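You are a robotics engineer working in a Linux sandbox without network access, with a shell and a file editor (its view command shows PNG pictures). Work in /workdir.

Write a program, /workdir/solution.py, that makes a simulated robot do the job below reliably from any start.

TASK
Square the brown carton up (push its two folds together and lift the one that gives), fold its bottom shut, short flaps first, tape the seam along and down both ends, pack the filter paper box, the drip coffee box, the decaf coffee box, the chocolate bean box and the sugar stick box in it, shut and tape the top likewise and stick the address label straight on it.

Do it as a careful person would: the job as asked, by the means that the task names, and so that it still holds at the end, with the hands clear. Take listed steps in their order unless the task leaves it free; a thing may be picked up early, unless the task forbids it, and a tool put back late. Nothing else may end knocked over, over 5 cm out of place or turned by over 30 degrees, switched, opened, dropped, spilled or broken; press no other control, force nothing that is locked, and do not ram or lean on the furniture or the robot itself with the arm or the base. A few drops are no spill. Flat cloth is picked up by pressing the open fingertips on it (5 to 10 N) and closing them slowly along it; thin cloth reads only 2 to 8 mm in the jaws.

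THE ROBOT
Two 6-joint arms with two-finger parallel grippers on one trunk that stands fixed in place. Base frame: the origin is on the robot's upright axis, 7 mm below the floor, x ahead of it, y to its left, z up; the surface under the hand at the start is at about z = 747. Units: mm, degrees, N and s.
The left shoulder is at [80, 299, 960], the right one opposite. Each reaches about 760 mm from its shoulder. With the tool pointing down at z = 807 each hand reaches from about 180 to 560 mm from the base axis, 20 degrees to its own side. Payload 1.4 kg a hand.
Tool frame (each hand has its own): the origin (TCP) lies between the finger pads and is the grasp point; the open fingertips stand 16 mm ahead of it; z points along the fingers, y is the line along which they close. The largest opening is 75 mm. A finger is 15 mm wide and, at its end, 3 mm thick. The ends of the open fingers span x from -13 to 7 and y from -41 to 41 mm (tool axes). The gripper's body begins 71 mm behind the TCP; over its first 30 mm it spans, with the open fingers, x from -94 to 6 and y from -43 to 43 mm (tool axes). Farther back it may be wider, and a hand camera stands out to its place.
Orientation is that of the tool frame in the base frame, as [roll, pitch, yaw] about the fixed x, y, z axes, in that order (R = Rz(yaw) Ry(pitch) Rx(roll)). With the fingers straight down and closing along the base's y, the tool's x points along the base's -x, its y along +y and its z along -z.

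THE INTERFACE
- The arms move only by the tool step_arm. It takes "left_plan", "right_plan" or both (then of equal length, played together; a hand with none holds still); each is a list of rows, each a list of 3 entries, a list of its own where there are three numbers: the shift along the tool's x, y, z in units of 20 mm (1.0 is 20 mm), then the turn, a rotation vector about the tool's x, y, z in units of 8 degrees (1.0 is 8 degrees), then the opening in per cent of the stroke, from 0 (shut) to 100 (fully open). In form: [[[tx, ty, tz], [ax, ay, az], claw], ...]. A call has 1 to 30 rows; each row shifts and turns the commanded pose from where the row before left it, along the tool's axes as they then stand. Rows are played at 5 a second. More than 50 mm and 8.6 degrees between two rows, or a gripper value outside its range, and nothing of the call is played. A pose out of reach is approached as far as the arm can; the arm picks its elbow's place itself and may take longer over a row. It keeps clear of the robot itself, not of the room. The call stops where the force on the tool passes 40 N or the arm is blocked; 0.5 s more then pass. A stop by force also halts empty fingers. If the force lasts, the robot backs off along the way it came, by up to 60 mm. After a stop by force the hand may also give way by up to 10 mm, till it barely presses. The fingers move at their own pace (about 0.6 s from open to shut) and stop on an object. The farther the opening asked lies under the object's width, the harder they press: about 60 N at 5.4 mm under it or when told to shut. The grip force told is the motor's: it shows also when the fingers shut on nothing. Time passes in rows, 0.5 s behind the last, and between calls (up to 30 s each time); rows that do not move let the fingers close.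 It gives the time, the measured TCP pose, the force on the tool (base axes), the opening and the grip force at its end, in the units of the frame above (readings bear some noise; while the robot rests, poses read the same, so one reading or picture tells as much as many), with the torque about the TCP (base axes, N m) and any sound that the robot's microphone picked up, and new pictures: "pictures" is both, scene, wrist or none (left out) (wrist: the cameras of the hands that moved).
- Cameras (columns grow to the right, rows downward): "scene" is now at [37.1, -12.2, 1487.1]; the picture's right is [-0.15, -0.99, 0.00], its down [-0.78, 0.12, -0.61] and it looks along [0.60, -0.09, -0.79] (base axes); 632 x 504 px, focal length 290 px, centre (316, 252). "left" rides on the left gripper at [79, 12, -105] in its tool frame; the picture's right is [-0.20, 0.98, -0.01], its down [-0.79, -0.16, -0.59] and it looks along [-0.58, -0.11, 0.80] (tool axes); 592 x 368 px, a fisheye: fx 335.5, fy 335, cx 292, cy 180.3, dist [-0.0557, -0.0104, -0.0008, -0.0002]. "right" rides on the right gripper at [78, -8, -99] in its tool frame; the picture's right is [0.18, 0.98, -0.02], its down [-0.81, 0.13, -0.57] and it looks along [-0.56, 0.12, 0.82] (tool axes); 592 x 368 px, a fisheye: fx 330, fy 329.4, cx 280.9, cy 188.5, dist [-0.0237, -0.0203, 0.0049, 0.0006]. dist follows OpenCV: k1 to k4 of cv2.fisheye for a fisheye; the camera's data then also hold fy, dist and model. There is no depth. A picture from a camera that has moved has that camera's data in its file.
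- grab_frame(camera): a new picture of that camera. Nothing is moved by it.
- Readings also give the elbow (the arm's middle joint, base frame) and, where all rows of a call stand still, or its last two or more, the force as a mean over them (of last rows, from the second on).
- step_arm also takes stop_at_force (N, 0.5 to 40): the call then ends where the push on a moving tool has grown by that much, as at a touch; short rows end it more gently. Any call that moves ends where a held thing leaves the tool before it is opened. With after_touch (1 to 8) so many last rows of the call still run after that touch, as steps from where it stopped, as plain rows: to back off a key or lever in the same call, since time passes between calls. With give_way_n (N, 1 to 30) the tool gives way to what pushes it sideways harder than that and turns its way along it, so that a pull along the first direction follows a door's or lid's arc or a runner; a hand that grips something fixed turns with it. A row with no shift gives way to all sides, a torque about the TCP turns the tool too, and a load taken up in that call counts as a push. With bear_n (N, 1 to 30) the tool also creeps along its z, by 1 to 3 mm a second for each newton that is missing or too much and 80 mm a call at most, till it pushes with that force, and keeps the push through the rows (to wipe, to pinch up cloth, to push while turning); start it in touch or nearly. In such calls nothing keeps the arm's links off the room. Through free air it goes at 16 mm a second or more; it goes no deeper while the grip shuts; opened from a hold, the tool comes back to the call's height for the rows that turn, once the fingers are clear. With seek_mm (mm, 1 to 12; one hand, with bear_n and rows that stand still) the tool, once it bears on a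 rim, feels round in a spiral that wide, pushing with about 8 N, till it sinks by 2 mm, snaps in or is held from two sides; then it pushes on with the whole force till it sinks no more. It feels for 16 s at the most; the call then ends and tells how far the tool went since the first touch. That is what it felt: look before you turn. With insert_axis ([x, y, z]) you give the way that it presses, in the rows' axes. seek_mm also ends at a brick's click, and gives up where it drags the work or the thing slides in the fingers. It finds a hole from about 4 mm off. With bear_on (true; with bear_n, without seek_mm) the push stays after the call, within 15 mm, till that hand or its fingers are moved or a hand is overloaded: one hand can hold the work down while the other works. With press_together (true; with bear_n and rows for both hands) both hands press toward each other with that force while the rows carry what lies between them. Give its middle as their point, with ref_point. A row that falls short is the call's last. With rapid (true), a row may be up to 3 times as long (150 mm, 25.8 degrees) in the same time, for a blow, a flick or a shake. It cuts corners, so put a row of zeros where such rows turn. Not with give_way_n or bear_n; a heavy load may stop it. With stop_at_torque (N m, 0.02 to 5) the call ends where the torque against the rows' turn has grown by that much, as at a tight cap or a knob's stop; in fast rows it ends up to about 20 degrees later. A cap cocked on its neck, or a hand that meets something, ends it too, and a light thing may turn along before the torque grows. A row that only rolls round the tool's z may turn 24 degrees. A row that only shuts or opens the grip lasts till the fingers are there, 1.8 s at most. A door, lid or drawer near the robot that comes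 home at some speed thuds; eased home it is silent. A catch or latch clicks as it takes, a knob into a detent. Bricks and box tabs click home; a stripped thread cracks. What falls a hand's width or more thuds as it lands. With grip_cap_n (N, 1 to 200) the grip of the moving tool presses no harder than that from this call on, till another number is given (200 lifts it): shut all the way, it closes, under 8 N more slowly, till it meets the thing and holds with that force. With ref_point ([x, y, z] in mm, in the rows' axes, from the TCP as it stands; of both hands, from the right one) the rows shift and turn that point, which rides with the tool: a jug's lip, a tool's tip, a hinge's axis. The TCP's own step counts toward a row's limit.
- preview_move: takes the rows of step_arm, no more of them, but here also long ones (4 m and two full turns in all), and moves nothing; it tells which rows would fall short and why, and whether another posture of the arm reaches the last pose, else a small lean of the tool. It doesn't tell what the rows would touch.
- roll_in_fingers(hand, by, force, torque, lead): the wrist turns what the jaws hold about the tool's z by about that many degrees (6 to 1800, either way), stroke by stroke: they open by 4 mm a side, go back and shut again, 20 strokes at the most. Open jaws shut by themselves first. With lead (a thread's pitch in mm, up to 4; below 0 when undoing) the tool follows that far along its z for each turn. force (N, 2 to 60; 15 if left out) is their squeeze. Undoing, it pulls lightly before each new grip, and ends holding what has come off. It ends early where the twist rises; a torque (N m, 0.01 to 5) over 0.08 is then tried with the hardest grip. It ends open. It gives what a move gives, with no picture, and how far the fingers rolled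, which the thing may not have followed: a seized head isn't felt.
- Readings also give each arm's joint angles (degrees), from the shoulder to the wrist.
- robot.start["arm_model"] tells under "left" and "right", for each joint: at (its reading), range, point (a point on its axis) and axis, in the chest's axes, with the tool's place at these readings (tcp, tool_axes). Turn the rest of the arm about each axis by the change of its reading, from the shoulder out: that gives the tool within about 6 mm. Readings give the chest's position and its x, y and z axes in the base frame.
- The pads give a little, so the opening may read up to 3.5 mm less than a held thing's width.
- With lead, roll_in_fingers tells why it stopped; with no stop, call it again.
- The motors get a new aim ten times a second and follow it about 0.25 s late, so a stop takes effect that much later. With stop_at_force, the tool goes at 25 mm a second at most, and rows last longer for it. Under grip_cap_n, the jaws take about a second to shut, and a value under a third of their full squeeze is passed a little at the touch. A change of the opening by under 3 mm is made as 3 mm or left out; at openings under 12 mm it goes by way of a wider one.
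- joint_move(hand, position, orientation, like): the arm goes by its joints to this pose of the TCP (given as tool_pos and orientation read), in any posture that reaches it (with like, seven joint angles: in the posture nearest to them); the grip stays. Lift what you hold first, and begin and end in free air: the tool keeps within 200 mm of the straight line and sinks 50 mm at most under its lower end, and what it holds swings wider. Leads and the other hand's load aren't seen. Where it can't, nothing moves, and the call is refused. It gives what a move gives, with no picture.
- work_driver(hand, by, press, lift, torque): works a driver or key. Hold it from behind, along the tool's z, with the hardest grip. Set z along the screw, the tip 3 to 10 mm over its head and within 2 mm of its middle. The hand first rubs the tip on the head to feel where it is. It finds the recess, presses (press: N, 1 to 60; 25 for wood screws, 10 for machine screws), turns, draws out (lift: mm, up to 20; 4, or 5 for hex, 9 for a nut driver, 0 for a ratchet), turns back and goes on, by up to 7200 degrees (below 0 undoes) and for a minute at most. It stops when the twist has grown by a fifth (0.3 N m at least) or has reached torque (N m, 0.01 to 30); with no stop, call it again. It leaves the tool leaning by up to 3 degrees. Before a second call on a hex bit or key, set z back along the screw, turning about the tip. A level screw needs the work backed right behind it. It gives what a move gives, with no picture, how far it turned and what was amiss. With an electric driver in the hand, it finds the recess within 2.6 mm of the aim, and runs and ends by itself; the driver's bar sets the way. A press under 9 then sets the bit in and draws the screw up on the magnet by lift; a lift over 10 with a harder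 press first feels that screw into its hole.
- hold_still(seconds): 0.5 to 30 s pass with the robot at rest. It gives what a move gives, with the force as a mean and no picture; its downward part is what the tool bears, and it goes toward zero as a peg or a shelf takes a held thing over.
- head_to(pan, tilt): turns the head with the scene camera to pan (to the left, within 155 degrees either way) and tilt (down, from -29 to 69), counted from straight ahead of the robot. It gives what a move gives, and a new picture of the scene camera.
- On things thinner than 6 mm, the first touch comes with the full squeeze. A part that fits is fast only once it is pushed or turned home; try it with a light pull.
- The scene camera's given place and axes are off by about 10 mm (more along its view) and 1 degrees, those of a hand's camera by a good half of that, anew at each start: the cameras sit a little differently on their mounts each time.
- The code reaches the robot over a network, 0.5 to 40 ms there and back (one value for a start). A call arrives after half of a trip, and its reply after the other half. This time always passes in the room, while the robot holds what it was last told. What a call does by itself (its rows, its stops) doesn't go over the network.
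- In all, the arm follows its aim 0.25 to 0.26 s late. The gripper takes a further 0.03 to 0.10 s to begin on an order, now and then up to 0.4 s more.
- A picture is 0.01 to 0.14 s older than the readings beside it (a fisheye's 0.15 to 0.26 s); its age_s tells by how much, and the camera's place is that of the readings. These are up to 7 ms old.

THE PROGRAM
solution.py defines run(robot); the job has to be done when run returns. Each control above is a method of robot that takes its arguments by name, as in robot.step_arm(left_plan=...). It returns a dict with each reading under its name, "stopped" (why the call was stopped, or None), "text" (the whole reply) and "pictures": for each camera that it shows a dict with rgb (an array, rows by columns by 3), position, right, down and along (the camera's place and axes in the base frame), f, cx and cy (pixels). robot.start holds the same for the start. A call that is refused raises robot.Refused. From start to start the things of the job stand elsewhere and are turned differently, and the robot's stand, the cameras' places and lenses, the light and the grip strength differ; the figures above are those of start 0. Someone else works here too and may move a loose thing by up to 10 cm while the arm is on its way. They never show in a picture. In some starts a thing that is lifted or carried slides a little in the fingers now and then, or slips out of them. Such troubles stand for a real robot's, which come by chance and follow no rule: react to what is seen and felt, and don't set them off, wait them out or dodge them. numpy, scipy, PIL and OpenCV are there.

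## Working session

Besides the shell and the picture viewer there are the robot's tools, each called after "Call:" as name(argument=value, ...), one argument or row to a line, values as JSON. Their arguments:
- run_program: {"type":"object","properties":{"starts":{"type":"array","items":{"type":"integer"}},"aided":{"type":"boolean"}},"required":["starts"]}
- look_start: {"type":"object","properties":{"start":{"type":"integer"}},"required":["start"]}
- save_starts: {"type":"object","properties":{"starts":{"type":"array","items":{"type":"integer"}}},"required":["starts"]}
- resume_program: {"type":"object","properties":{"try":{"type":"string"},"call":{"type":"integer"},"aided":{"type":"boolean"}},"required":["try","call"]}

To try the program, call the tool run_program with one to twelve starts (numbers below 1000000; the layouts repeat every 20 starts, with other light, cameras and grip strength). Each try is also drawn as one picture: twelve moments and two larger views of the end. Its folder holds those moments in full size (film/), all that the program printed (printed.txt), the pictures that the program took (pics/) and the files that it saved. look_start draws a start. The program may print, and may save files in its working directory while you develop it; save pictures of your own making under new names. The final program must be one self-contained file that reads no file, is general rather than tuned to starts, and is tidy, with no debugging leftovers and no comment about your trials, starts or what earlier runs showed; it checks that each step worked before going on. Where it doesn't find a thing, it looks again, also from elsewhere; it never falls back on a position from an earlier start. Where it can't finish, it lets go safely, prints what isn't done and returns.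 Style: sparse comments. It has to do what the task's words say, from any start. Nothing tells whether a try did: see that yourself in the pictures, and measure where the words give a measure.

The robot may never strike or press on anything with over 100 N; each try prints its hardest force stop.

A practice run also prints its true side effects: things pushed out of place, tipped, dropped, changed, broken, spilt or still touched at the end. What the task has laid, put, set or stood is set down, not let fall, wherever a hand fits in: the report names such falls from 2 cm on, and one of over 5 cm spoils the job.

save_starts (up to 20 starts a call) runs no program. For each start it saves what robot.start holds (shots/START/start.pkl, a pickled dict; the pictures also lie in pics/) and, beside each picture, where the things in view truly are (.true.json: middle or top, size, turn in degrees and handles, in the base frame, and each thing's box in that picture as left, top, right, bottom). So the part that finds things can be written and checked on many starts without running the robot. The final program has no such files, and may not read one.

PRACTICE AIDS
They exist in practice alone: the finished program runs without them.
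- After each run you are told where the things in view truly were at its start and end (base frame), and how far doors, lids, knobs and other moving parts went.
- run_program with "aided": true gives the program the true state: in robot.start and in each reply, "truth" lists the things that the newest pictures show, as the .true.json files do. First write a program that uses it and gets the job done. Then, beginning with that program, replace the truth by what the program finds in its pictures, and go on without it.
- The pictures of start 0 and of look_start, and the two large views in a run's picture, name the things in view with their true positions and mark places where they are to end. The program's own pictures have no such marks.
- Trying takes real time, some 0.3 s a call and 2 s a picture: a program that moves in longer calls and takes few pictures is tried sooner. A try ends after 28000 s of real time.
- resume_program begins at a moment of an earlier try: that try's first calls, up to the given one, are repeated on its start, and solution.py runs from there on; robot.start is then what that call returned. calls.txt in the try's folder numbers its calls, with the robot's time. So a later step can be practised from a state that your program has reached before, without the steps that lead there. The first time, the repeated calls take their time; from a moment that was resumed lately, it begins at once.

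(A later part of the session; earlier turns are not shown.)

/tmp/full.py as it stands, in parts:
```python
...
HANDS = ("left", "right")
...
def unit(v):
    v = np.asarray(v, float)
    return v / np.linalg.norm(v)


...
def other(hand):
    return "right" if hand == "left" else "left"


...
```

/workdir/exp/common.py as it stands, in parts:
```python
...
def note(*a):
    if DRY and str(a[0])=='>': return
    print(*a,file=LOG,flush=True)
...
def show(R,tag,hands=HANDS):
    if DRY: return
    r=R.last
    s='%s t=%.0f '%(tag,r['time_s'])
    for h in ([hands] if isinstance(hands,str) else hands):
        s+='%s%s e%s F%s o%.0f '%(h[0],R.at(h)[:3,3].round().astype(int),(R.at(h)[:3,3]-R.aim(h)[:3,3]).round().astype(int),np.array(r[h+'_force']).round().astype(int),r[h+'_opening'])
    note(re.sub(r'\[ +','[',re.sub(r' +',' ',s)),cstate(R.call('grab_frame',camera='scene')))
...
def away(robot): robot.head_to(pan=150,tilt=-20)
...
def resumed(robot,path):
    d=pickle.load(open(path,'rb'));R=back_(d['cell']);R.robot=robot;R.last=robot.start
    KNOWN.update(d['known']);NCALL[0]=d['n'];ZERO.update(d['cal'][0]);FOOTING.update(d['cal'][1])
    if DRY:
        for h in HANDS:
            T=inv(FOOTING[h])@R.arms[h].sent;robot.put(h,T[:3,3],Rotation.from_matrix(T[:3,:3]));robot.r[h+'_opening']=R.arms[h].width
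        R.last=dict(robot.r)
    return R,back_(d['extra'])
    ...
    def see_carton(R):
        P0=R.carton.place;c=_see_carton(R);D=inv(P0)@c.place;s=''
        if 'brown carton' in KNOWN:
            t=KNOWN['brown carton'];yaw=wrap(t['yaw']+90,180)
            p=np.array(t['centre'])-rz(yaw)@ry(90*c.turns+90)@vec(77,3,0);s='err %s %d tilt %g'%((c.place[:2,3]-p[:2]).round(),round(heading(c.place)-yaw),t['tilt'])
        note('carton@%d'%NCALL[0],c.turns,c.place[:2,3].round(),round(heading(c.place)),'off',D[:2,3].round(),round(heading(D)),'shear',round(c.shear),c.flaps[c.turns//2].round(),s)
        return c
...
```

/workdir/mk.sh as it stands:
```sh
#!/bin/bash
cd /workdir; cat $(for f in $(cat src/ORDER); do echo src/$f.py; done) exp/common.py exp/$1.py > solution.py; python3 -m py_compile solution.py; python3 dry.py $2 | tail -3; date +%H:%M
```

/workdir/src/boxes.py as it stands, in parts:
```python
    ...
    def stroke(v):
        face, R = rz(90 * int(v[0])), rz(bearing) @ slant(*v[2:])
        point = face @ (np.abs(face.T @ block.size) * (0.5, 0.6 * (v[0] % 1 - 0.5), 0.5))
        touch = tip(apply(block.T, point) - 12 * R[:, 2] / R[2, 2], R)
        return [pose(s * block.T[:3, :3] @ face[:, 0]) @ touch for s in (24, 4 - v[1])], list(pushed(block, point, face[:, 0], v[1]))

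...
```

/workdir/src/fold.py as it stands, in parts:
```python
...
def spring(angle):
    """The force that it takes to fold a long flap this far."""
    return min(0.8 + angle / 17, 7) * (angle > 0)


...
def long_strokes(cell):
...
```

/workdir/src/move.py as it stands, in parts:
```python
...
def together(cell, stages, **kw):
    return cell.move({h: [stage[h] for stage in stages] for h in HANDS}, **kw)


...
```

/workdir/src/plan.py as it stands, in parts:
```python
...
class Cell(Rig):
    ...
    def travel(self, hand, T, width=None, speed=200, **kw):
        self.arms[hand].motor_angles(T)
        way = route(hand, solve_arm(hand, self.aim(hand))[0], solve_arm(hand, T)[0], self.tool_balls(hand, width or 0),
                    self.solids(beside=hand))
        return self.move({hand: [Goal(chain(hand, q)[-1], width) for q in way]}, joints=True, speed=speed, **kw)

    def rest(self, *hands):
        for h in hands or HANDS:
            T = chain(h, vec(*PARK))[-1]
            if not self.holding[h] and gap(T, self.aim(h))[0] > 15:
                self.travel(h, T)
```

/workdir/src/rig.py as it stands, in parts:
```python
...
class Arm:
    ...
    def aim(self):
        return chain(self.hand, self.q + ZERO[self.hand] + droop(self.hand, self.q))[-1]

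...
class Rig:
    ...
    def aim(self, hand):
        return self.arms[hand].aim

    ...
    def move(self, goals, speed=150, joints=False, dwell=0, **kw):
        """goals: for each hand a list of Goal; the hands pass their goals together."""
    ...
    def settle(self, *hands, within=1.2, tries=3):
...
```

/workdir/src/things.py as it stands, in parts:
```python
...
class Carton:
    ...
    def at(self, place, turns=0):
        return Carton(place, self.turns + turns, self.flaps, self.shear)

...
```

Call:
run_program(
  starts=[1,2,8,12],
  aided=true,
)

```text
start 1: the program ran to its end; ended at 752 s after 324 calls; force stops 0; side effects: none; picture: runs/071_start1/film.png
truly, at the start (base frame, mm): brown carton middle [354.0, 103.0, 742.0], turned -84.0 degrees; filter paper box middle [308.0, 304.0, 754.0], turned 111.0 degrees; brown carton inside top [310.0, 98.0, 818.0], turned -84.0 degrees; drip coffee box middle [225.0, 457.0, 760.0], turned -135.0 degrees; decaf coffee box middle [415.0, 260.0, 760.0], turned 167.0 degrees; chocolate bean box middle [363.0, 435.0, 757.0], turned 42.0 degrees; sugar stick box middle [210.0, 302.0, 755.0], turned -25.0 degrees; address label middle [371.0, -383.0, 815.0], turned -84.0 degrees; brown carton back bottom flap middle [281.0, -55.0, 751.0], turned to 0.0 degrees (shut 90.0, open 0.0); brown carton front bottom flap middle [266.0, 94.0, 742.0], turned to 0.0 degrees (shut 90.0, open 0.0); brown carton left bottom flap middle [266.0, 129.0, 748.0], turned to 0.0 degrees (shut 90.0, open 0.0); brown carton back wall middle [369.0, -46.0, 751.0], turned to 178.0 degrees (shut 90.0, open 0.0); brown carton left wall middle [351.0, 138.0, 748.0], turned to 2.0 degrees (shut 90.0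, open 0.0); brown carton back top flap middle [458.0, -38.0, 751.0], turned to 0.0 degrees (shut 90.0, open 0.0); brown carton front top flap middle [443.0, 112.0, 742.0], turned to 0.0 degrees (shut 90.0, open 0.0); brown carton left top flap middle [435.0, 146.0, 748.0], turned to 0.0 degrees (shut 90.0, open 0.0)
truly, at the end (base frame, mm): filter paper box middle [538.0, 435.0, 754.0], turned -98.0 degrees; decaf coffee box middle [594.0, 567.0, 760.0], turned 179.0 degrees; sugar stick box middle [421.0, 534.0, 755.0], turned -63.0 degrees; address label middle [371.0, -383.0, 815.0], turned -84.0 degrees; label feeder middle [404.0, -380.0, 777.0], turned -84.0 degrees; roast sample tin middle [402.0, -721.0, 771.0], turned -84.0 degrees; red tape gun middle [430.0, -232.0, 769.0], turned 4.0 degrees; roast sample tin middle [409.0, -795.0, 771.0], turned -84.0 degrees; riser knob middle [491.0, -708.0, 749.0], turned -84.0 degrees
truly, parts that move: brown carton back bottom flap turns from 90 (shut) to 0 (open) degrees: 0 at the start, 0 to 91 on the way, 53.2 at the end; brown carton front bottom flap turns from 90 (shut) to 0 (open) degrees: 0 at the start, -3.3 to 1.5 on the way, 1 at the end; brown carton left bottom flap turns from 90 (shut) to 0 (open) degrees: 0 at the start, 0 to 165.5 on the way, 98.6 at the end; brown carton back wall turns from 90 (shut) to 0 (open) degrees: 178 at the start, 45 to 178 on the way, 91.4 at the end; brown carton left wall turns from 90 (shut) to 0 (open) degrees: 2 at the start, 2 to 135 on the way, 88.6 at the end; brown carton back top flap turns from 90 (shut) to 0 (open) degrees: 0 at the start, -1.6 to 18.7 on the way, 7.7 at the end; brown carton front top flap turns from 90 (shut) to 0 (open) degrees: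 0 at the start, -1.2 to 2.1 on the way, -0.4 at the end; brown carton left top flap turns from 90 (shut) to 0 (open) degrees: 0 at the start, -0.2 to 0 on the way, -0.1 at the end
Trouble: the carton is not where it was.
Trouble: the long flaps do not fold.
Trouble: the long flaps do not fold.
Trouble: the long flaps do not fold.

start 2: the program ran to its end; ended at 332 s after 186 calls; force stops 0; side effects: none; picture: runs/071_start2/film.png
truly, at the start (base frame, mm): brown carton middle [474.0, 69.0, 732.0], turned -86.0 degrees; filter paper box middle [576.0, 374.0, 744.0], turned -96.0 degrees; brown carton inside top [429.0, 66.0, 809.0], turned -86.0 degrees; drip coffee box middle [398.0, 393.0, 750.0], turned 10.0 degrees; decaf coffee box middle [638.0, 207.0, 750.0], turned 67.0 degrees; chocolate bean box middle [309.0, 209.0, 747.0], turned 112.0 degrees; sugar stick box middle [455.0, 257.0, 745.0], turned 112.0 degrees; address label middle [472.0, -417.0, 805.0], turned -86.0 degrees; brown carton back bottom flap middle [394.0, -86.0, 741.0], turned to 0.0 degrees (shut 90.0, open 0.0); brown carton left bottom flap middle [387.0, 98.0, 739.0], turned to 0.0 degrees (shut 90.0, open 0.0); brown carton front bottom flap middle [385.0, 63.0, 732.0], turned to 0.0 degrees (shut 90.0, open 0.0); brown carton left wall middle [471.0, 104.0, 739.0], turned to 2.0 degrees (shut 90.0, open 0.0); brown carton back wall middle [483.0, -81.0, 741.0], turned to 178.0 degrees (shut 90.0, open 0.0); brown carton left top flap middle [556.0, 109.0, 739.0], turned to 0.0 degrees (shut 90.0, open 0.0); brown carton front top flap middle [562.0, 74.0, 732.0], turned to 0.0 degrees (shut 90.0, open 0.0); brown carton back top flap middle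 [571.0, -76.0, 741.0], turned to 0.0 degrees (shut 90.0, open 0.0)
truly, at the end (base frame, mm): filter paper box middle [587.0, 430.0, 744.0], turned -98.0 degrees; decaf coffee box middle [638.0, 533.0, 750.0], turned -4.0 degrees; sugar stick box middle [488.0, 482.0, 745.0], turned 130.0 degrees; address label middle [472.0, -417.0, 805.0], turned -86.0 degrees; label feeder middle [504.0, -415.0, 768.0], turned -86.0 degrees; roast sample tin middle [489.0, -756.0, 761.0], turned -86.0 degrees
truly, parts that move: brown carton back bottom flap turns from 90 (shut) to 0 (open) degrees: 0 at the start, 0 to 1.2 on the way, 1.2 at the end; brown carton left bottom flap turns from 90 (shut) to 0 (open) degrees: 0 at the start, 0 to 0 on the way, -0 at the end; brown carton front bottom flap turns from 90 (shut) to 0 (open) degrees: 0 at the start, 0 to 0.3 on the way, 0.3 at the end; brown carton left wall turns from 90 (shut) to 0 (open) degrees: 2 at the start, 2 to 135 on the way, 92.3 at the end; brown carton back wall turns from 90 (shut) to 0 (open) degrees: 178 at the start, 45 to 178 on the way, 87.7 at the end; brown carton left top flap turns from 90 (shut) to 0 (open) degrees: 0 at the start, 0 to 0 on the way, -0 at the end; brown carton front top flap turns from 90 (shut) to 0 (open) degrees: 0 at the start, 0 to 0.6 on the way, 0.6 at the end; brown carton back top flap turns from 90 (shut) to 0 (open) degrees: 0 at the start, 0 to 1.2 on the way, 1.2 at the end
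Trouble: the carton does not come to stand the right way up.
Trouble: the carton does not come to stand the right way up.
Trouble: the carton does not come to stand the right way up.
Trouble: the carton does not come to stand the right way up.

start 8: the program ran to its end; ended at 889 s after 382 calls; force stops 0; side effects: none; picture: runs/071_start8/film.png
truly, at the start (base frame, mm): filter paper box middle [658.0, 33.0, 748.0], turned 79.0 degrees; brown carton inside top [457.0, 193.0, 813.0], turned -115.0 degrees; drip coffee box middle [444.0, 505.0, 754.0], turned -165.0 degrees; decaf coffee box middle [719.0, 417.0, 754.0], turned -49.0 degrees; chocolate bean box middle [692.0, 243.0, 751.0], turned 107.0 degrees; sugar stick box middle [383.0, 409.0, 749.0], turned 69.0 degrees; address label middle [369.0, -383.0, 810.0], turned -115.0 degrees; label feeder middle [399.0, -397.0, 772.0], turned -115.0 degrees; red tape gun middle [465.0, -218.0, 763.0], turned -16.0 degrees; slate coaster middle [482.0, 817.0, 738.0], turned -3.0 degrees; roast sample tin middle [423.0, -702.0, 765.0], turned -92.0 degrees; riser knob middle [513.0, -701.0, 743.0], turned -92.0 degrees; size sign middle [593.0, 793.0, 769.0], turned -115.0 degrees; brown carton right top flap middle [497.0, -29.0, 739.0], turned to -0.0 degrees (shut 90.0, open 0.0)
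truly, at the end (base frame, mm): filter paper box middle [511.0, 389.0, 748.0], turned -76.0 degrees; drip coffee box middle [444.0, 505.0, 754.0], turned -165.0 degrees; decaf coffee box middle [696.0, 389.0, 754.0], turned -39.0 degrees; chocolate bean box middle [592.0, 431.0, 751.0], turned -100.0 degrees; address label middle [369.0, -383.0, 810.0], turned -115.0 degrees; label feeder middle [399.0, -397.0, 772.0], turned -115.0 degrees; roast sample tin middle [423.0, -702.0, 765.0], turned -92.0 degrees; roast sample tin middle [421.0, -777.0, 765.0], turned -92.0 degrees; red tape gun middle [465.0, -218.0, 763.0], turned -16.0 degrees; riser knob middle [513.0, -701.0, 743.0], turned -92.0 degrees
truly, parts that move: brown carton right top flap turns from 90 (shut) to 0 (open) degrees: -0 at the start, -0.1 to -0 on the way, -0.1 at the end; brown carton left bottom flap turns from 90 (shut) to 0 (open) degrees: 0 at the start, 0 to 167.8 on the way, 99.8 at the end; brown carton front bottom flap turns from 90 (shut) to 0 (open) degrees: 0 at the start, -0.8 to 2.5 on the way, 1.4 at the end; brown carton left wall turns from 90 (shut) to 0 (open) degrees: 2 at the start, 2 to 135 on the way, 87.4 at the end; brown carton back bottom flap turns from 90 (shut) to 0 (open) degrees: 0 at the start, -0.4 to 91.1 on the way, 53.7 at the end; brown carton right bottom flap turns from 90 (shut) to 0 (open) degrees: -0 at the start, -0 to 168.6 on the way, 100.2 at the end; brown carton back wall turns from 90 (shut) to 0 (open) degrees: 178 at the start, 45 to 178 on the way, 92.6 at the end; brown carton left top flap turns from 90 (shut) to 0 (open) degrees: 0 at the start, -0.1 to 0.2 on the way, 0.2 at the end
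Trouble: the filter paper box is not where it was.
Trouble: the long flaps do not fold.
Trouble: the long flaps do not fold.
Trouble: the long flaps do not fold.
Trouble: the long flaps do not fold.

start 12: the program ran to its end; ended at 968 s after 420 calls; force stops 0; side effects: none; picture: runs/071_start12/film.png
truly, at the start (base frame, mm): brown carton middle [280.0, 79.0, 743.0], turned -79.0 degrees; filter paper box middle [360.0, 432.0, 756.0], turned 28.0 degrees; brown carton inside top [236.0, 70.0, 820.0], turned -79.0 degrees; drip coffee box middle [377.0, 313.0, 762.0], turned -94.0 degrees; decaf coffee box middle [479.0, 166.0, 762.0], turned 111.0 degrees; chocolate bean box middle [286.0, 245.0, 759.0], turned -6.0 degrees; sugar stick box middle [581.0, 259.0, 757.0], turned -60.0 degrees; address label middle [305.0, -480.0, 817.0], turned -111.0 degrees; brown carton back wall middle [310.0, -68.0, 753.0], turned to 178.0 degrees (shut 90.0, open 0.0); brown carton back bottom flap middle [223.0, -86.0, 753.0], turned to 0.0 degrees (shut 90.0, open 0.0); brown carton back top flap middle [397.0, -51.0, 753.0], turned to 0.0 degrees (shut 90.0, open 0.0); brown carton front bottom flap middle [193.0, 61.0, 743.0], turned to 0.0 degrees (shut 90.0, open 0.0); brown carton left top flap middle [356.0, 130.0, 750.0], turned to 0.0 degrees (shut 90.0, open 0.0); brown carton left wall middle [273.0, 113.0, 750.0], turned to 2.0 degrees (shut 90.0, open 0.0); brown carton left bottom flap middle [190.0, 96.0, 750.0], turned to 0.0 degrees (shut 90.0, open 0.0); brown carton front top flap middle [367.0, 96.0, 743.0], turned to 0.0 degrees (shut 90.0, open 0.0)
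truly, at the end (base frame, mm): brown carton middle [439.0, 142.0, 868.0], turned -90.0 degrees; filter paper box middle [360.0, 432.0, 756.0], turned 28.0 degrees; brown carton inside top [516.0, 142.0, 913.0], turned -90.0 degrees; drip coffee box middle [438.0, 379.0, 762.0], turned 25.0 degrees; decaf coffee box middle [254.0, 460.0, 762.0], turned -94.0 degrees; chocolate bean box middle [541.0, 430.0, 759.0], turned -75.0 degrees; sugar stick box middle [441.0, 482.0, 757.0], turned -65.0 degrees; address label middle [305.0, -480.0, 817.0], turned -111.0 degrees; label feeder middle [336.0, -492.0, 779.0], turned -111.0 degrees; red tape gun middle [381.0, -294.0, 771.0], turned -15.0 degrees; brown carton left wall middle [516.0, 251.0, 868.0], turned to 87.4 degrees (shut 90.0, open 0.0); brown carton front bottom flap middle [440.0, 142.0, 957.0], turned to 1.5 degrees (shut 90.0, open 0.0); brown carton left bottom flap middle [514.0, 213.0, 909.0], turned to 98.6 degrees (shut 90.0, open 0.0); brown carton left top flap middle [516.0, 251.0, 783.0], turned to -0.2 degrees (shut 90.0, open 0.0); riser knob middle [382.0, -783.0, 751.0], turned -94.0 degrees
truly, parts that move: brown carton back wall turns from 90 (shut) to 0 (open) degrees: 178 at the start, 45 to 178 on the way, 92.6 at the end; brown carton back bottom flap turns from 90 (shut) to 0 (open) degrees: 0 at the start, 0 to 90.9 on the way, 53.5 at the end; brown carton back top flap turns from 90 (shut) to 0 (open) degrees: 0 at the start, -2 to 5.4 on the way, 5.3 at the end; brown carton front bottom flap turns from 90 (shut) to 0 (open) degrees: 0 at the start, -2.1 to 1.5 on the way, 1.5 at the end; brown carton left top flap turns from 90 (shut) to 0 (open) degrees: 0 at the start,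 -0.3 to 0 on the way, -0.2 at the end; brown carton left wall turns from 90 (shut) to 0 (open) degrees: 2 at the start, 2 to 112.8 on the way, 87.4 at the end; brown carton left bottom flap turns from 90 (shut) to 0 (open) degrees: 0 at the start, 0 to 166.2 on the way, 98.6 at the end; brown carton front top flap turns from 90 (shut) to 0 (open) degrees: 0 at the start, -1.5 to 4.8 on the way, -0 at the end
Trouble: the long flaps do not fold.
Trouble: the long flaps do not fold.
Trouble: the long flaps do not fold.
Trouble: the long flaps do not fold.
```

```bash
cd /workdir && ./lg 071 12 2 | head -40; echo; ./lg 071 2 2 | head -24
```

```text
STEP 2 square the carton call 131 t 234 06:39 cpu 43
left []
square 14 [-27 0 13 0 -35 15 42 0]
open t=261 l[383 219 758] e[-1 -3 2] F[-2 15 5] o0 r[435 -150 781] e[-3 2 -4] F[2 -15 0] o0 C[409 104 751] y-83 t3 bw=178 
open t=262 l[383 218 760] e[-1 -4 3] F[-2 23 0] o0 r[433 -144 784] e[-5 8 -1] F[4 -24 3] o0 C[409 105 744] y-83 t0 bw=168 
open t=265 l[384 220 759] e[1 -2 1] F[-2 13 0] o0 r[432 -125 837] e[-3 8 3] F[2 -13 6] o0 C[410 105 744] y-83 t0 bw=146 
 span -16.133904657345454
over t=289 r[395 81 854] e[-3 5 -4] F[-1 -3 3] o0 C[407 96 743] y-81 t0 bw=45 
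STEP 3 turn its bottom up call 161 t 300 06:40 cpu 52
carton@162 0 [407 93] 8 off [0 17] 0 shear -4 [0 0] err [-1 0] -1
moved t=328 l[450 257 923] e[-1 -7 2] F[-2 1 2] o0 r[458 9 920] e[-5 3 -1] F[-1 -3 -1] o0 C[379 109 901] y-94 t105 bw=68 
carton@178 1 [461 131] -6 off [-1 -4] -4 shear -10 [6 9] err [4 14] -2
STEP 4 fold the bottom call 180 t 344 06:41 cpu 59
carton@181 1 [461 131] -6 off [0 1] 0 shear -10 [6 9] err [4 15] -2
moved t=364 l[449 260 903] e[-2 -4 -4] F[0 6 -1] o0 r[461 8 905] e[-1 1 -1] F[-1 -6 0] o0 C[383 126 868] y-89 t90 bw=86 
carton@195 1 [462 133] -1 off [0 -2] 1 shear -6 [6 9] err [3 8] -3
short t=399 l[453 229 963] e[5 3 1] F[0 4 4] o0 r[476 35 963] e[8 -6 0] F[-2 -4 2] o0 C[392 120 868] y-85 t90 bw=87 lbf=36 rbf=38 
carton@208 1 [468 127] 2 off [6 -7] 3 shear -3 [31 9] err [5 4] -2
short t=438 l[449 222 879] e[-1 -4 0] F[0 -6 1] o0 r[472 25 875] e[-7 -2 -4] F[-2 3 0] o0 C[395 120 868] y-84 t90 bw=92 lbf=166 rbf=169 
carton@221 1 [474 123] 3 off [6 -4] 1 shear 0 [90 6] err [1 -4] -3
carton@222 1 [474 123] 3 off [0 0] 0 shear 0 [90 6] err [1 -4] -3
moved t=473 l[451 262 904] e[0 -2 -3] F[0 4 0] o0 r[462 6 904] e[1 0 -1] F[2 -5 -1] o0 C[387 135 868] y-88 t90 bw=92 lbf=99 rbf=100 
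carton@236 1 [464 130] 1 off [2 -5] 3 shear 0 [90 6] err [1 -4] 0
moved t=505 l[450 261 905] e[-1 -3 -3] F[-1 4 0] o0 r[464 5 903] e[2 -2 -2] F[2 -7 -1] o0 C[387 129 868] y-90 t90 bw=88 lbf=99 rbf=100 
carton@250 1 [466 129] 0 off [4 -6] 2 shear 0 [90 7] err [3 2] 0
far t=543 l[524 135 955] e[37 -2 20] F[4 1 10] o0 r[364 113 893] e[-8 6 -8] F[-4 0 0] o60 C[382 129 868] y-87 t90 bbf=28 bw=92 ftf=5 lbf=99 rbf=100 
long t=556 l[489 144 908] e[2 7 -24] F[0 -1 3] o0 r[417 99 885] e[-17 -10 -45] F[0 0 1] o60 C[446 137 868] y-86 t90 bbf=72 bw=92 lbf=99 rbf=100 
TROUBLE the long flaps do not fold fold_bottom:1667 press_long_flaps:1644
carton@268 1 [561 153] 5 off [95 23] 4 shear 0 [90 44] err [0 -3] 0
moved t=594 l[450 261 905] e[-1 -3 -2] F[0 4 1] o0 r[463 6 902] e[1 -1 -3] F[2 -5 -1] o0 C[386 132 868] y-91 t90 bbf=40 bw=88 lbf=99 rbf=100 
carton@282 1 [462 129] 3 off [0 -6] 5 shear 0 [90 43] err [1 1] 3
moved t=626 l[451 262 906] e[0 -2 -1] F[-1 4 0] o0 r[464 4 902] e[2 -2 -3] F[0 -6 -1] o0 C[388 134 868] y-94 t90 bbf=40 lbf=99 rbf=100 
carton@296 1 [466 128] -1 off [4 -6] 1 shear 0 [90 43] err [2 2] 3
far t=666 l[487 134 934] e[0 -1 -2] F[-3 0 5] o0 r[375 111 904] e[3 2 3] F[-1 -2 0] o60 C[396 134 868] y-91 t90 bbf=91 bw=90 lbf=99 rbf=100 
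long t=679 l[481 144 897] e[-6 8 -37] F[2 0 1] o0 r[418 100 885] e[-16 -9 -45] F[-1 -1 0] o60 C[442 141 868] y-91 t90 bbf=75 bw=92 lbf=99 rbf=100 
TROUBLE the long flaps do not fold fold_bottom:1667 press_long_flaps:1644
carton@314 1 [516 133] -1 off [49 5] 0 shear 0 [90 46] err [-2 -4] 0
moved t=714 l[450 261 904] e[-1 -3 -3] F[0 5 0] o0 r[464 6 905] e[2 -1 0] F[2 -6 -1] o0 C[391 131 868] y-90 t90 bbf=52 lbf=99 rbf=100 
carton@328 1 [465 129] 3 off [3 -6] 5 shear 0 [90 46] err [-1 2] 3
moved t=746 l[451 260 907] e[0 -3 0] F[0 4 2] o0 r[464 4 904] e[3 -3 -2] F[2 -6 -1] o0 C[390 133 868] y-94 t90 bbf=52 lbf=99 rbf=100 

STEP 2 square the carton call 134 t 220 06:38 cpu 37
left []
square 14 [-25 0 14 0 -35 14 42 0]
open t=244 l[383 224 747] e[-2 -2 3] F[-3 14 0] o0 r[445 -141 771] e[1 4 -2] F[3 -15 0] o0 bw=178 
open t=246 l[384 221 748] e[-2 -5 4] F[-3 24 0] o0 r[447 -135 773] e[3 11 0] F[4 -24 3] o0 bw=169 
open t=248 l[383 224 747] e[-2 -3 1] F[-2 13 1] o0 r[448 -116 829] e[6 12 7] F[2 -14 6] o0 bw=145 
 span -16.57341074816594
over t=273 r[397 88 842] e[-5 5 -5] F[1 1 5] o0 bw=45 
STEP 3 turn its bottom up call 164 t 284 06:39 cpu 45
carton@165 0 [407 102] 8 off [-2 19] -1 shear -4 [0 0] err [-66 36] 4
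moved t=309 l[450 258 917] e[-1 -6 8] F[-1 3 1] o0 r[459 8 907] e[-3 2 -2] F[-1 -4 -1] o0 C[377 112 918] y-91 t126 bw=72 
carton@180 2 [486 137] 1 off [24 3] 3 shear -3 [0 0] err [1 2] 0 tilt 180
TROUBLE the carton does not come to stand the right way up turn_bottom_up:2305 roll_carton:1424
carton@183 2 [486 140] 1 off [0 3] 1 shear -6 [0 0] err [0 5] 0 tilt 180
TROUBLE the carton does not come to stand the right way up turn_bottom_up:2305 roll_carton:1424
carton@184 2 [485 139] 1 off [-1 -1] 0 shear -4 [0 0] err [0 4] 0 tilt 180
TROUBLE the carton does not come to stand the right way up turn_bottom_up:2305 roll_carton:1424
carton@185 2 [485 137] 1 off [0 -2] 0 shear -3 [0 0] err [0 2] 0 tilt 180
TROUBLE the carton does not come to stand the right way up turn_bottom_up:2305 roll_carton:1424
GAVE UP
```

```bash
cd /workdir && ls runs/071_start12/film/ runs/071_start8/film runs/071_start1/film; sed -n 296,316p runs/071_start12/calls.txt | cut -c1-160; ./lg 071 8 4 | grep -E "far|long|short"; ./lg 071 1 4 | grep -E "far|long|short|TROU"
```

```text
runs/071_start1/film:
00_0s.png
01_67s.png
02_178s.png
03_229s.png
04_305s.png
05_393s.png
06_502s.png
07_549s.png
08_589s.png
09_643s.png
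10_713s.png
11_752s.png

runs/071_start12/film/:
00_0s.png
01_143s.png
02_265s.png
03_451s.png
04_556s.png
05_658s.png
06_726s.png
07_789s.png
08_846s.png
09_889s.png
10_929s.png
11_968s.png

runs/071_start8/film:
00_0s.png
01_130s.png
02_278s.png
03_387s.png
04_476s.png
05_555s.png
06_652s.png
07_701s.png
08_754s.png
09_800s.png
10_851s.png
11_889s.png
296 637.8 s grab_frame
297 651.9 s step_arm
298 658.2 s step_arm
299 658.2 s grab_frame
300 659.9 s step_arm
301 660.6 s step_arm
302 661.3 s step_arm
303 665.6 s step_arm
304 665.6 s grab_frame
305 667.9 s step_arm
306 671.3 s step_arm
307 675.1 s step_arm
308 678.8 s step_arm
309 678.8 s grab_frame
310 681.3 s step_arm
311 683.2 s step_arm
312 688.8 s step_arm
313 694.8 s step_arm
314 694.8 s grab_frame
315 701.3 s step_arm
316 706.3 s step_arm
short t=425 l[459 233 956] e[5 7 3] F[-1 4 4] o0 r[476 36 955] e[6 -6 2] F[-1 -6 3] o0 C[393 124 861] y-88 t90 bw=85 lbf=32 rbf=36 
short t=462 l[455 228 871] e[-1 -2 1] F[-2 -5 5] o0 r[473 29 867] e[-5 -2 -2] F[-3 4 0] o0 C[395 128 861] y-87 t90 bw=92 lbf=168 rbf=169 
far t=562 l[523 137 949] e[37 -1 23] F[2 1 10] o0 r[365 113 885] e[-6 2 -7] F[-4 -1 -1] o60 C[382 136 861] y-87 t90 bbf=28 bw=92 lbf=100 rbf=100 
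long t=575 l[490 142 906] e[5 4 -18] F[-1 -1 2] o0 r[413 90 871] e[-19 -21 -50] F[-1 -1 0] o60 C[442 138 861] y-86 t90 bbf=61 bw=92 lbf=100 rbf=100 
TROUBLE the long flaps do not fold fold_bottom:1667 press_long_flaps:1644
far t=652 l[489 139 925] e[4 0 -1] F[-2 0 5] o0 r[374 111 892] e[4 1 0] F[-1 -2 0] o60 C[394 133 861] y-89 t90 bbf=91 btf=5 bw=89 lbf=100 rbf=100 
long t=665 l[488 151 889] e[3 11 -35] F[-1 0 1] o0 r[415 94 870] e[-17 -17 -50] F[0 -1 1] o60 C[442 147 861] y-90 t90 bbf=77 bw=91 lbf=100 rbf=100 
TROUBLE the long flaps do not fold fold_bottom:1667 press_long_flaps:1644
far t=741 l[487 138 924] e[3 -2 -1] F[0 -1 6] o0 r[373 110 894] e[4 0 2] F[0 -1 1] o60 C[393 136 861] y-90 t90 bbf=91 btf=5 bw=90 lbf=100 rbf=100 
long t=754 l[483 150 886] e[-1 10 -37] F[0 1 2] o0 r[414 94 874] e[-16 -18 -47] F[0 0 0] o60 C[440 145 861] y-88 t90 bbf=80 bw=91 lbf=100 rbf=100 
TROUBLE the long flaps do not fold fold_bottom:1667 press_long_flaps:1644
far t=858 l[490 137 925] e[3 0 -1] F[-1 0 6] o0 r[376 110 892] e[5 1 1] F[1 0 0] o60 C[397 134 861] y-90 t90 bbf=91 btf=5 bw=90 lbf=100 rbf=100 
long t=871 l[486 149 885] e[0 11 -39] F[-1 1 1] o0 r[417 95 876] e[-16 -15 -44] F[-1 -1 0] o60 C[444 150 861] y-91 t90 bbf=79 bw=92 lbf=100 rbf=100 
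TROUBLE the long flaps do not fold fold_bottom:1667 press_long_flaps:1644
short t=328 l[456 230 963] e[4 4 3] F[0 2 4] o0 r[474 34 961] e[7 -6 1] F[-1 -4 2] o0 C[392 124 866] y-88 t90 bw=86 lbf=34 rbf=36 
short t=366 l[452 224 880] e[-2 -5 3] F[1 -6 3] o0 r[468 25 874] e[-5 -4 -2] F[-2 3 0] o0 C[391 125 866] y-88 t90 bw=90 fbf=-3 lbf=166 rbf=169 
TROUBLE the carton is not where it was fold_bottom:1660 confirm_carton:1264 confirm:1248
far t=509 l[525 136 954] e[38 0 21] F[5 0 14] o0 r[366 107 892] e[-7 2 -7] F[-3 0 0] o60 C[382 131 866] y-86 t90 bbf=26 bw=92 lbf=98 rbf=100 
long t=522 l[550 138 946] e[62 2 15] F[8 0 8] o0 r[400 103 914] e[-34 -4 -13] F[-12 -3 10] o60 C[412 132 866] y-85 t92 bbf=38 btf=19 bw=93 lbf=98 rbf=
TROUBLE the long flaps do not fold fold_bottom:1667 press_long_flaps:1644
far t=630 l[492 137 932] e[7 -2 0] F[0 0 6] o0 r[369 113 895] e[0 0 -3] F[0 0 0] o60 C[387 135 866] y-90 t90 bbf=89 btf=8 bw=90 lbf=98 rbf=100 
long t=643 l[480 148 893] e[-5 9 -38] F[-1 0 1] o0 r[415 101 884] e[-15 -11 -43] F[0 0 2] o60 bbf=78 btf=8 bw=90 lbf=99 rbf=100 
TROUBLE the long flaps do not fold fold_bottom:1667 press_long_flaps:1644
far t=720 l[488 139 931] e[0 0 -2] F[-2 0 6] o0 r[377 114 900] e[4 0 2] F[-1 0 0] o60 C[397 136 866] y-91 t90 bbf=91 btf=8 bw=89 lbf=98 rbf=100 
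long t=733 l[484 149 893] e[-3 9 -38] F[0 0 1] o0 r[419 102 881] e[-15 -12 -46] F[0 1 0] o60 bbf=74 bw=91 lbf=99 rbf=100 
TROUBLE the long flaps do not fold fold_bottom:1667 press_long_flaps:1644
```

```bash
cd /workdir && python3 -c "
from PIL import Image
a=[Image.open(f) for f in ('runs/071_start12/film/04_556s.png','runs/071_start8/film/06_652s.png')]
print(a[0].size)
W=Image.new('RGB',(a[0].width*2,a[0].height))
for i,x in enumerate(a): W.paste(x,(i*x.width,0))
W.save('v/a.png')"
```

```text
(640, 400)
```

View /workdir/v/a.png

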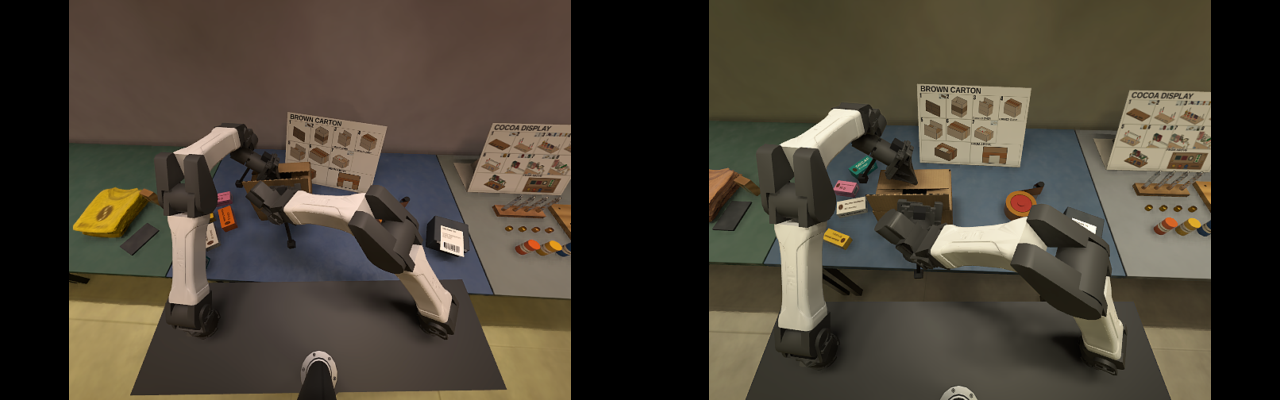

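```bash
cd /workdir
cat > exp/x1.py <<'E'
def crease(cell, hand, stroke, mate, angles):
    force = 1.0
    for angle in angles:
        for _ in range(6):
            goal = stroke(angle, force)
            together(cell, [{hand: goal, other(hand): mate(force * math.cos(math.radians(angle)))}], speed=40, dwell=1)
            lag = unit(goal.push[:3]) @ (cell.aim(hand) - cell.at(hand))[:3, 3]
            show(cell, 'a%d f%.1f lag%d' % (angle, force, lag))
            force = np.clip(force + 0.1 * (lag - 2), 1, 11)
            if lag < 7:
                break
def run(robot):
    cell,_=resumed(robot,'/workdir/runs/071_start12/ck_v250.pkl')
    try:
        see_carton(cell)
        near, far = long_strokes(cell)
        cell.travel("right", near(0, 0, -22, 85).T, 60)
        cell.travel("left", far(-22).T, 0)
        cell.settle(*HANDS)
        A=(0,10,20,32,45,60,75,90)
        crease(cell,'left',far,lambda f:near(0,f,0,85),A)
        cell.move({'left':far(92,8)},dwell=25);show(cell,'held')
        cell.move({'left':[far(70,2),far(45),far(15),far(0,0,-22),far(0,0,-22,85)],'right':[near(0,0,-22,85),near(-22)]},speed=70)
        show(cell,'swap')
        cell.settle(*HANDS)
        crease(cell,'right',near,lambda f:far(0,f,0,85),A)
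        cell.move({'right':near(92,8)},dwell=25);show(cell,'held')
        cell.move({'right':[near(70,2),near(45),near(15),near(-22)],'left':far(0,0,-22,85)},speed=70)
        cell.rest();see_carton(cell)
    except Exception: note('CRASH',traceback.format_exc()[-900:])
    away(robot)
E
./mk.sh x1 12; grep -E "tight|CRASH" /tmp/dry_start12/log.txt
```

```text
flap 0 23 [-10.  10.  53.  11.]
flap 0 23 [-10.  10.  53.  11.]
dry ok
06:53
```

Call:
resume_program(
  try="071_start12",
  call=250,
  aided=true,
)

```text
start 12: the program ran to its end; ended at 604 s after 69 calls; force stops 0; side effects: none; picture: runs/072_start12/film.png
truly, at the start (base frame, mm): brown carton middle [280.0, 79.0, 743.0], turned -79.0 degrees; filter paper box middle [360.0, 432.0, 756.0], turned 28.0 degrees; brown carton inside top [236.0, 70.0, 820.0], turned -79.0 degrees; drip coffee box middle [377.0, 313.0, 762.0], turned -94.0 degrees; decaf coffee box middle [479.0, 166.0, 762.0], turned 111.0 degrees; chocolate bean box middle [286.0, 245.0, 759.0], turned -6.0 degrees; sugar stick box middle [581.0, 259.0, 757.0], turned -60.0 degrees; address label middle [305.0, -480.0, 817.0], turned -111.0 degrees; brown carton back wall middle [310.0, -68.0, 753.0], turned to 178.0 degrees (shut 90.0, open 0.0); brown carton back bottom flap middle [223.0, -86.0, 753.0], turned to 0.0 degrees (shut 90.0, open 0.0); brown carton back top flap middle [397.0, -51.0, 753.0], turned to 0.0 degrees (shut 90.0, open 0.0); brown carton front bottom flap middle [193.0, 61.0, 743.0], turned to 0.0 degrees (shut 90.0, open 0.0); brown carton left top flap middle [356.0, 130.0, 750.0], turned to 0.0 degrees (shut 90.0, open 0.0); brown carton left wall middle [273.0, 113.0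, 750.0], turned to 2.0 degrees (shut 90.0, open 0.0); brown carton left bottom flap middle [190.0, 96.0, 750.0], turned to 0.0 degrees (shut 90.0, open 0.0); brown carton front top flap middle [367.0, 96.0, 743.0], turned to 0.0 degrees (shut 90.0, open 0.0)
truly, at the end (base frame, mm): brown carton middle [421.0, 135.0, 868.0], turned -84.0 degrees; filter paper box middle [360.0, 432.0, 756.0], turned 28.0 degrees; drip coffee box middle [438.0, 379.0, 762.0], turned 25.0 degrees; decaf coffee box middle [254.0, 460.0, 762.0], turned -94.0 degrees; chocolate bean box middle [541.0, 430.0, 759.0], turned -75.0 degrees; sugar stick box middle [441.0, 482.0, 757.0], turned -65.0 degrees; address label middle [305.0, -480.0, 817.0], turned -111.0 degrees; label feeder middle [336.0, -492.0, 779.0], turned -111.0 degrees; red tape gun middle [381.0, -294.0, 771.0], turned -15.0 degrees; brown carton left wall middle [486.0, 251.0, 868.0], turned to 87.4 degrees (shut 90.0, open 0.0); slate coaster middle [361.0, 719.0, 746.0], turned -28.0 degrees; brown carton left bottom flap middle [488.0, 213.0, 909.0], turned to 98.9 degrees (shut 90.0, open 0.0); brown carton front bottom flap middle [422.0, 135.0, 957.0], turned to 1.4 degrees (shut 90.0, open 0.0); brown carton left top flap middle [486.0, 251.0, 783.0], turned to -0.3 degrees (shut 90.0, open 0.0); riser knob middle [382.0, -783.0, 751.0], turned -94.0 degrees
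truly, parts that move: brown carton back wall turns from 90 (shut) to 0 (open) degrees: 178 at the start, 45 to 178 on the way, 92.6 at the end; brown carton back bottom flap turns from 90 (shut) to 0 (open) degrees: 0 at the start, 0 to 90.7 on the way, 52.4 at the end; brown carton back top flap turns from 90 (shut) to 0 (open) degrees: 0 at the start, 0 to 8.1 on the way, 0.4 at the end; brown carton front bottom flap turns from 90 (shut) to 0 (open) degrees: 0 at the start, -2.1 to 11.9 on the way, 1.4 at the end; brown carton left top flap turns from 90 (shut) to 0 (open) degrees: 0 at the start, -0.3 to 0 on the way, -0.3 at the end; brown carton left wall turns from 90 (shut) to 0 (open) degrees: 2 at the start, 2 to 135 on the way, 87.4 at the end; brown carton left bottom flap turns from 90 (shut) to 0 (open) degrees: 0 at the start, 0 to 166.2 on the way, 98.9 at the end; brown carton front top flap turns from 90 (shut) to 0 (open) degrees: 0 at the start, -0.8 to 5 on the way, 0.8 at the end
```

```bash
cd /workdir && ./lg 072 12 0 | sed -E 's/ t=[0-9]+//; s/ o[0-9]+//g; s/ lbf.*//; s/ t90//; s/ bw=9[0-3]//' | head -40
```

```text
carton@251 1 [466 128] 1 off [4 -7] 3 shear 0 [90 7] err [3 1] 1
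a0 f1.0 lag2 l[548 138 987] e[3 1 -2] F[3 0 1] r[367 105 896] e[-4 0 -5] F[-3 -2 1] C[386 130 868] y-86 bbf=4
a10 f1.1 lag6 l[542 137 991] e[6 1 2] F[2 1 -1] r[367 106 896] e[-4 1 -5] F[-3 -1 0] C[387 129 868] y-85 t88 bbf=6
a20 f1.5 lag8 l[533 136 992] e[7 1 6] F[2 0 0] r[367 108 894] e[-5 2 -7] F[-4 -2 0] C[387 129 868] y-85 t87 bbf=9
a20 f2.1 lag7 l[532 136 992] e[6 0 6] F[5 0 2] r[367 108 893] e[-5 3 -8] F[-4 -2 0] C[387 129 868] y-85 t87 bbf=10
a20 f2.7 lag4 l[529 136 992] e[3 1 5] F[2 0 1] r[367 108 893] e[-5 3 -8] F[-4 -1 1] C[387 129 868] y-85 t86 bbf=11
a32 f2.9 lag9 l[524 136 987] e[9 0 4] F[6 0 4] r[367 108 893] e[-5 3 -8] F[-4 -2 0] C[386 129 868] y-85 t88 bbf=17
a32 f3.7 lag6 l[520 136 986] e[5 0 4] F[4 1 3] r[367 108 893] e[-5 3 -8] F[-5 -1 0] C[386 129 868] y-85 t87 bbf=19
a45 f4.1 lag13 l[521 135 979] e[15 0 4] F[4 1 4] r[367 108 893] e[-5 3 -8] F[-5 -1 0] C[385 129 868] y-85 t89 bbf=21 ftf=5
a45 f5.3 lag12 l[520 135 978] e[15 -1 3] F[6 1 5] r[367 108 893] e[-4 2 -8] F[-5 -1 0] C[385 129 868] y-86 bbf=22 ftf=5
a45 f6.3 lag8 l[517 135 975] e[12 -1 0] F[5 -1 5] r[368 108 894] e[-4 3 -7] F[-6 0 0] C[385 129 868] y-86 bbf=28 ftf=5
a45 f6.9 lag6 l[516 135 974] e[11 -1 -1] F[5 1 4] r[368 108 894] e[-4 3 -7] F[-7 0 1] C[385 129 868] y-86 bbf=30 ftf=4
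a60 f7.4 lag0 l[502 135 959] e[7 -1 -5] F[2 0 6] r[368 109 894] e[-3 3 -7] F[-5 -1 0] C[386 129 868] y-86 bbf=56 ftf=4
a75 f7.1 lag-1 l[495 135 947] e[6 0 -3] F[0 0 6] r[368 109 895] e[-3 4 -6] F[-2 -2 0] C[386 129 868] y-86 bbf=73 ftf=4
a90 f6.8 lag-2 l[489 136 933] e[2 1 -2] F[-2 0 7] r[369 109 895] e[-3 4 -5] F[0 0 -1] C[387 129 868] y-86 bbf=91 ftf=3
held l[487 132 932] e[1 -3 -1] F[1 1 9] r[369 109 895] e[-3 4 -5] F[-1 0 -1] C[387 129 868] y-86 bbf=91 ftf=3
swap l[568 138 903] e[1 1 -1] F[1 1 0] r[350 104 976] e[0 0 -5] F[0 1 -1] C[386 129 868] y-86 bbf=52
a0 f1.0 lag4 l[550 135 906] e[5 -1 3] F[4 0 2] r[368 106 980] e[-4 1 -6] F[-3 -2 0] C[384 113 869] y-77 bbf=53 fbf=6
a10 f1.2 lag6 l[553 135 907] e[7 -1 3] F[3 1 1] r[374 107 979] e[-8 1 -7] F[-4 -2 0] C[386 113 871] y-77 t91 bbf=54 fbf=9
a20 f1.7 lag6 l[558 136 909] e[12 0 6] F[6 2 1] r[382 107 976] e[-10 0 -8] F[-5 -3 0] C[391 114 877] y-77 t93 bbf=58 fbf=10
a32 f2.1 lag7 l[562 137 910] e[16 1 6] F[7 2 1] r[389 107 971] e[-14 0 -8] F[-7 -3 1] C[396 115 881] y-77 t95 bbf=60 fbf=12
a32 f2.7 lag7 l[561 138 910] e[16 2 7] F[5 0 1] r[389 107 970] e[-14 0 -9] F[-6 -3 2] C[396 115 882] y-77 t95 bbf=59 fbf=11
a32 f3.2 lag5 l[562 138 911] e[16 2 7] F[7 0 1] r[390 107 969] e[-13 0 -10] F[-7 -2 2] C[397 116 882] y-77 t95 bbf=59 fbf=11
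a45 f3.6 lag3 l[567 139 912] e[22 3 9] F[8 2 0] r[393 113 956] e[-21 6 -16] F[-10 -2 2] C[403 118 885] y-78 t97 bbf=61 btf=3 fbf=8 
a60 f3.7 lag-7 l[572 140 914] e[26 4 11] F[6 0 1] r[397 111 935] e[-27 4 -24] F[-9 -3 3] C[409 127 879] y-81 t95 bbf=61 btf=8
a75 f2.7 lag-28 l[575 139 918] e[30 3 15] F[7 0 2] r[402 109 909] e[-29 2 -37] F[-6 -1 0] C[416 134 868] y-83 bbf=58
a90 f1.0 lag-29 l[576 139 919] e[31 3 16] F[7 1 2] r[403 111 902] e[-30 4 -30] F[-7 -2 0] C[418 134 868] y-83 bbf=59
held l[575 139 919] e[29 3 15] F[5 1 2] r[401 98 873] e[-32 -10 -57] F[-3 0 2] C[416 134 868] y-83 bbf=58 fbf=3
carton@318 1 [496 136] 4 off [30 8] 3 shear 0 [90 45] err [-2 -4] -2
```

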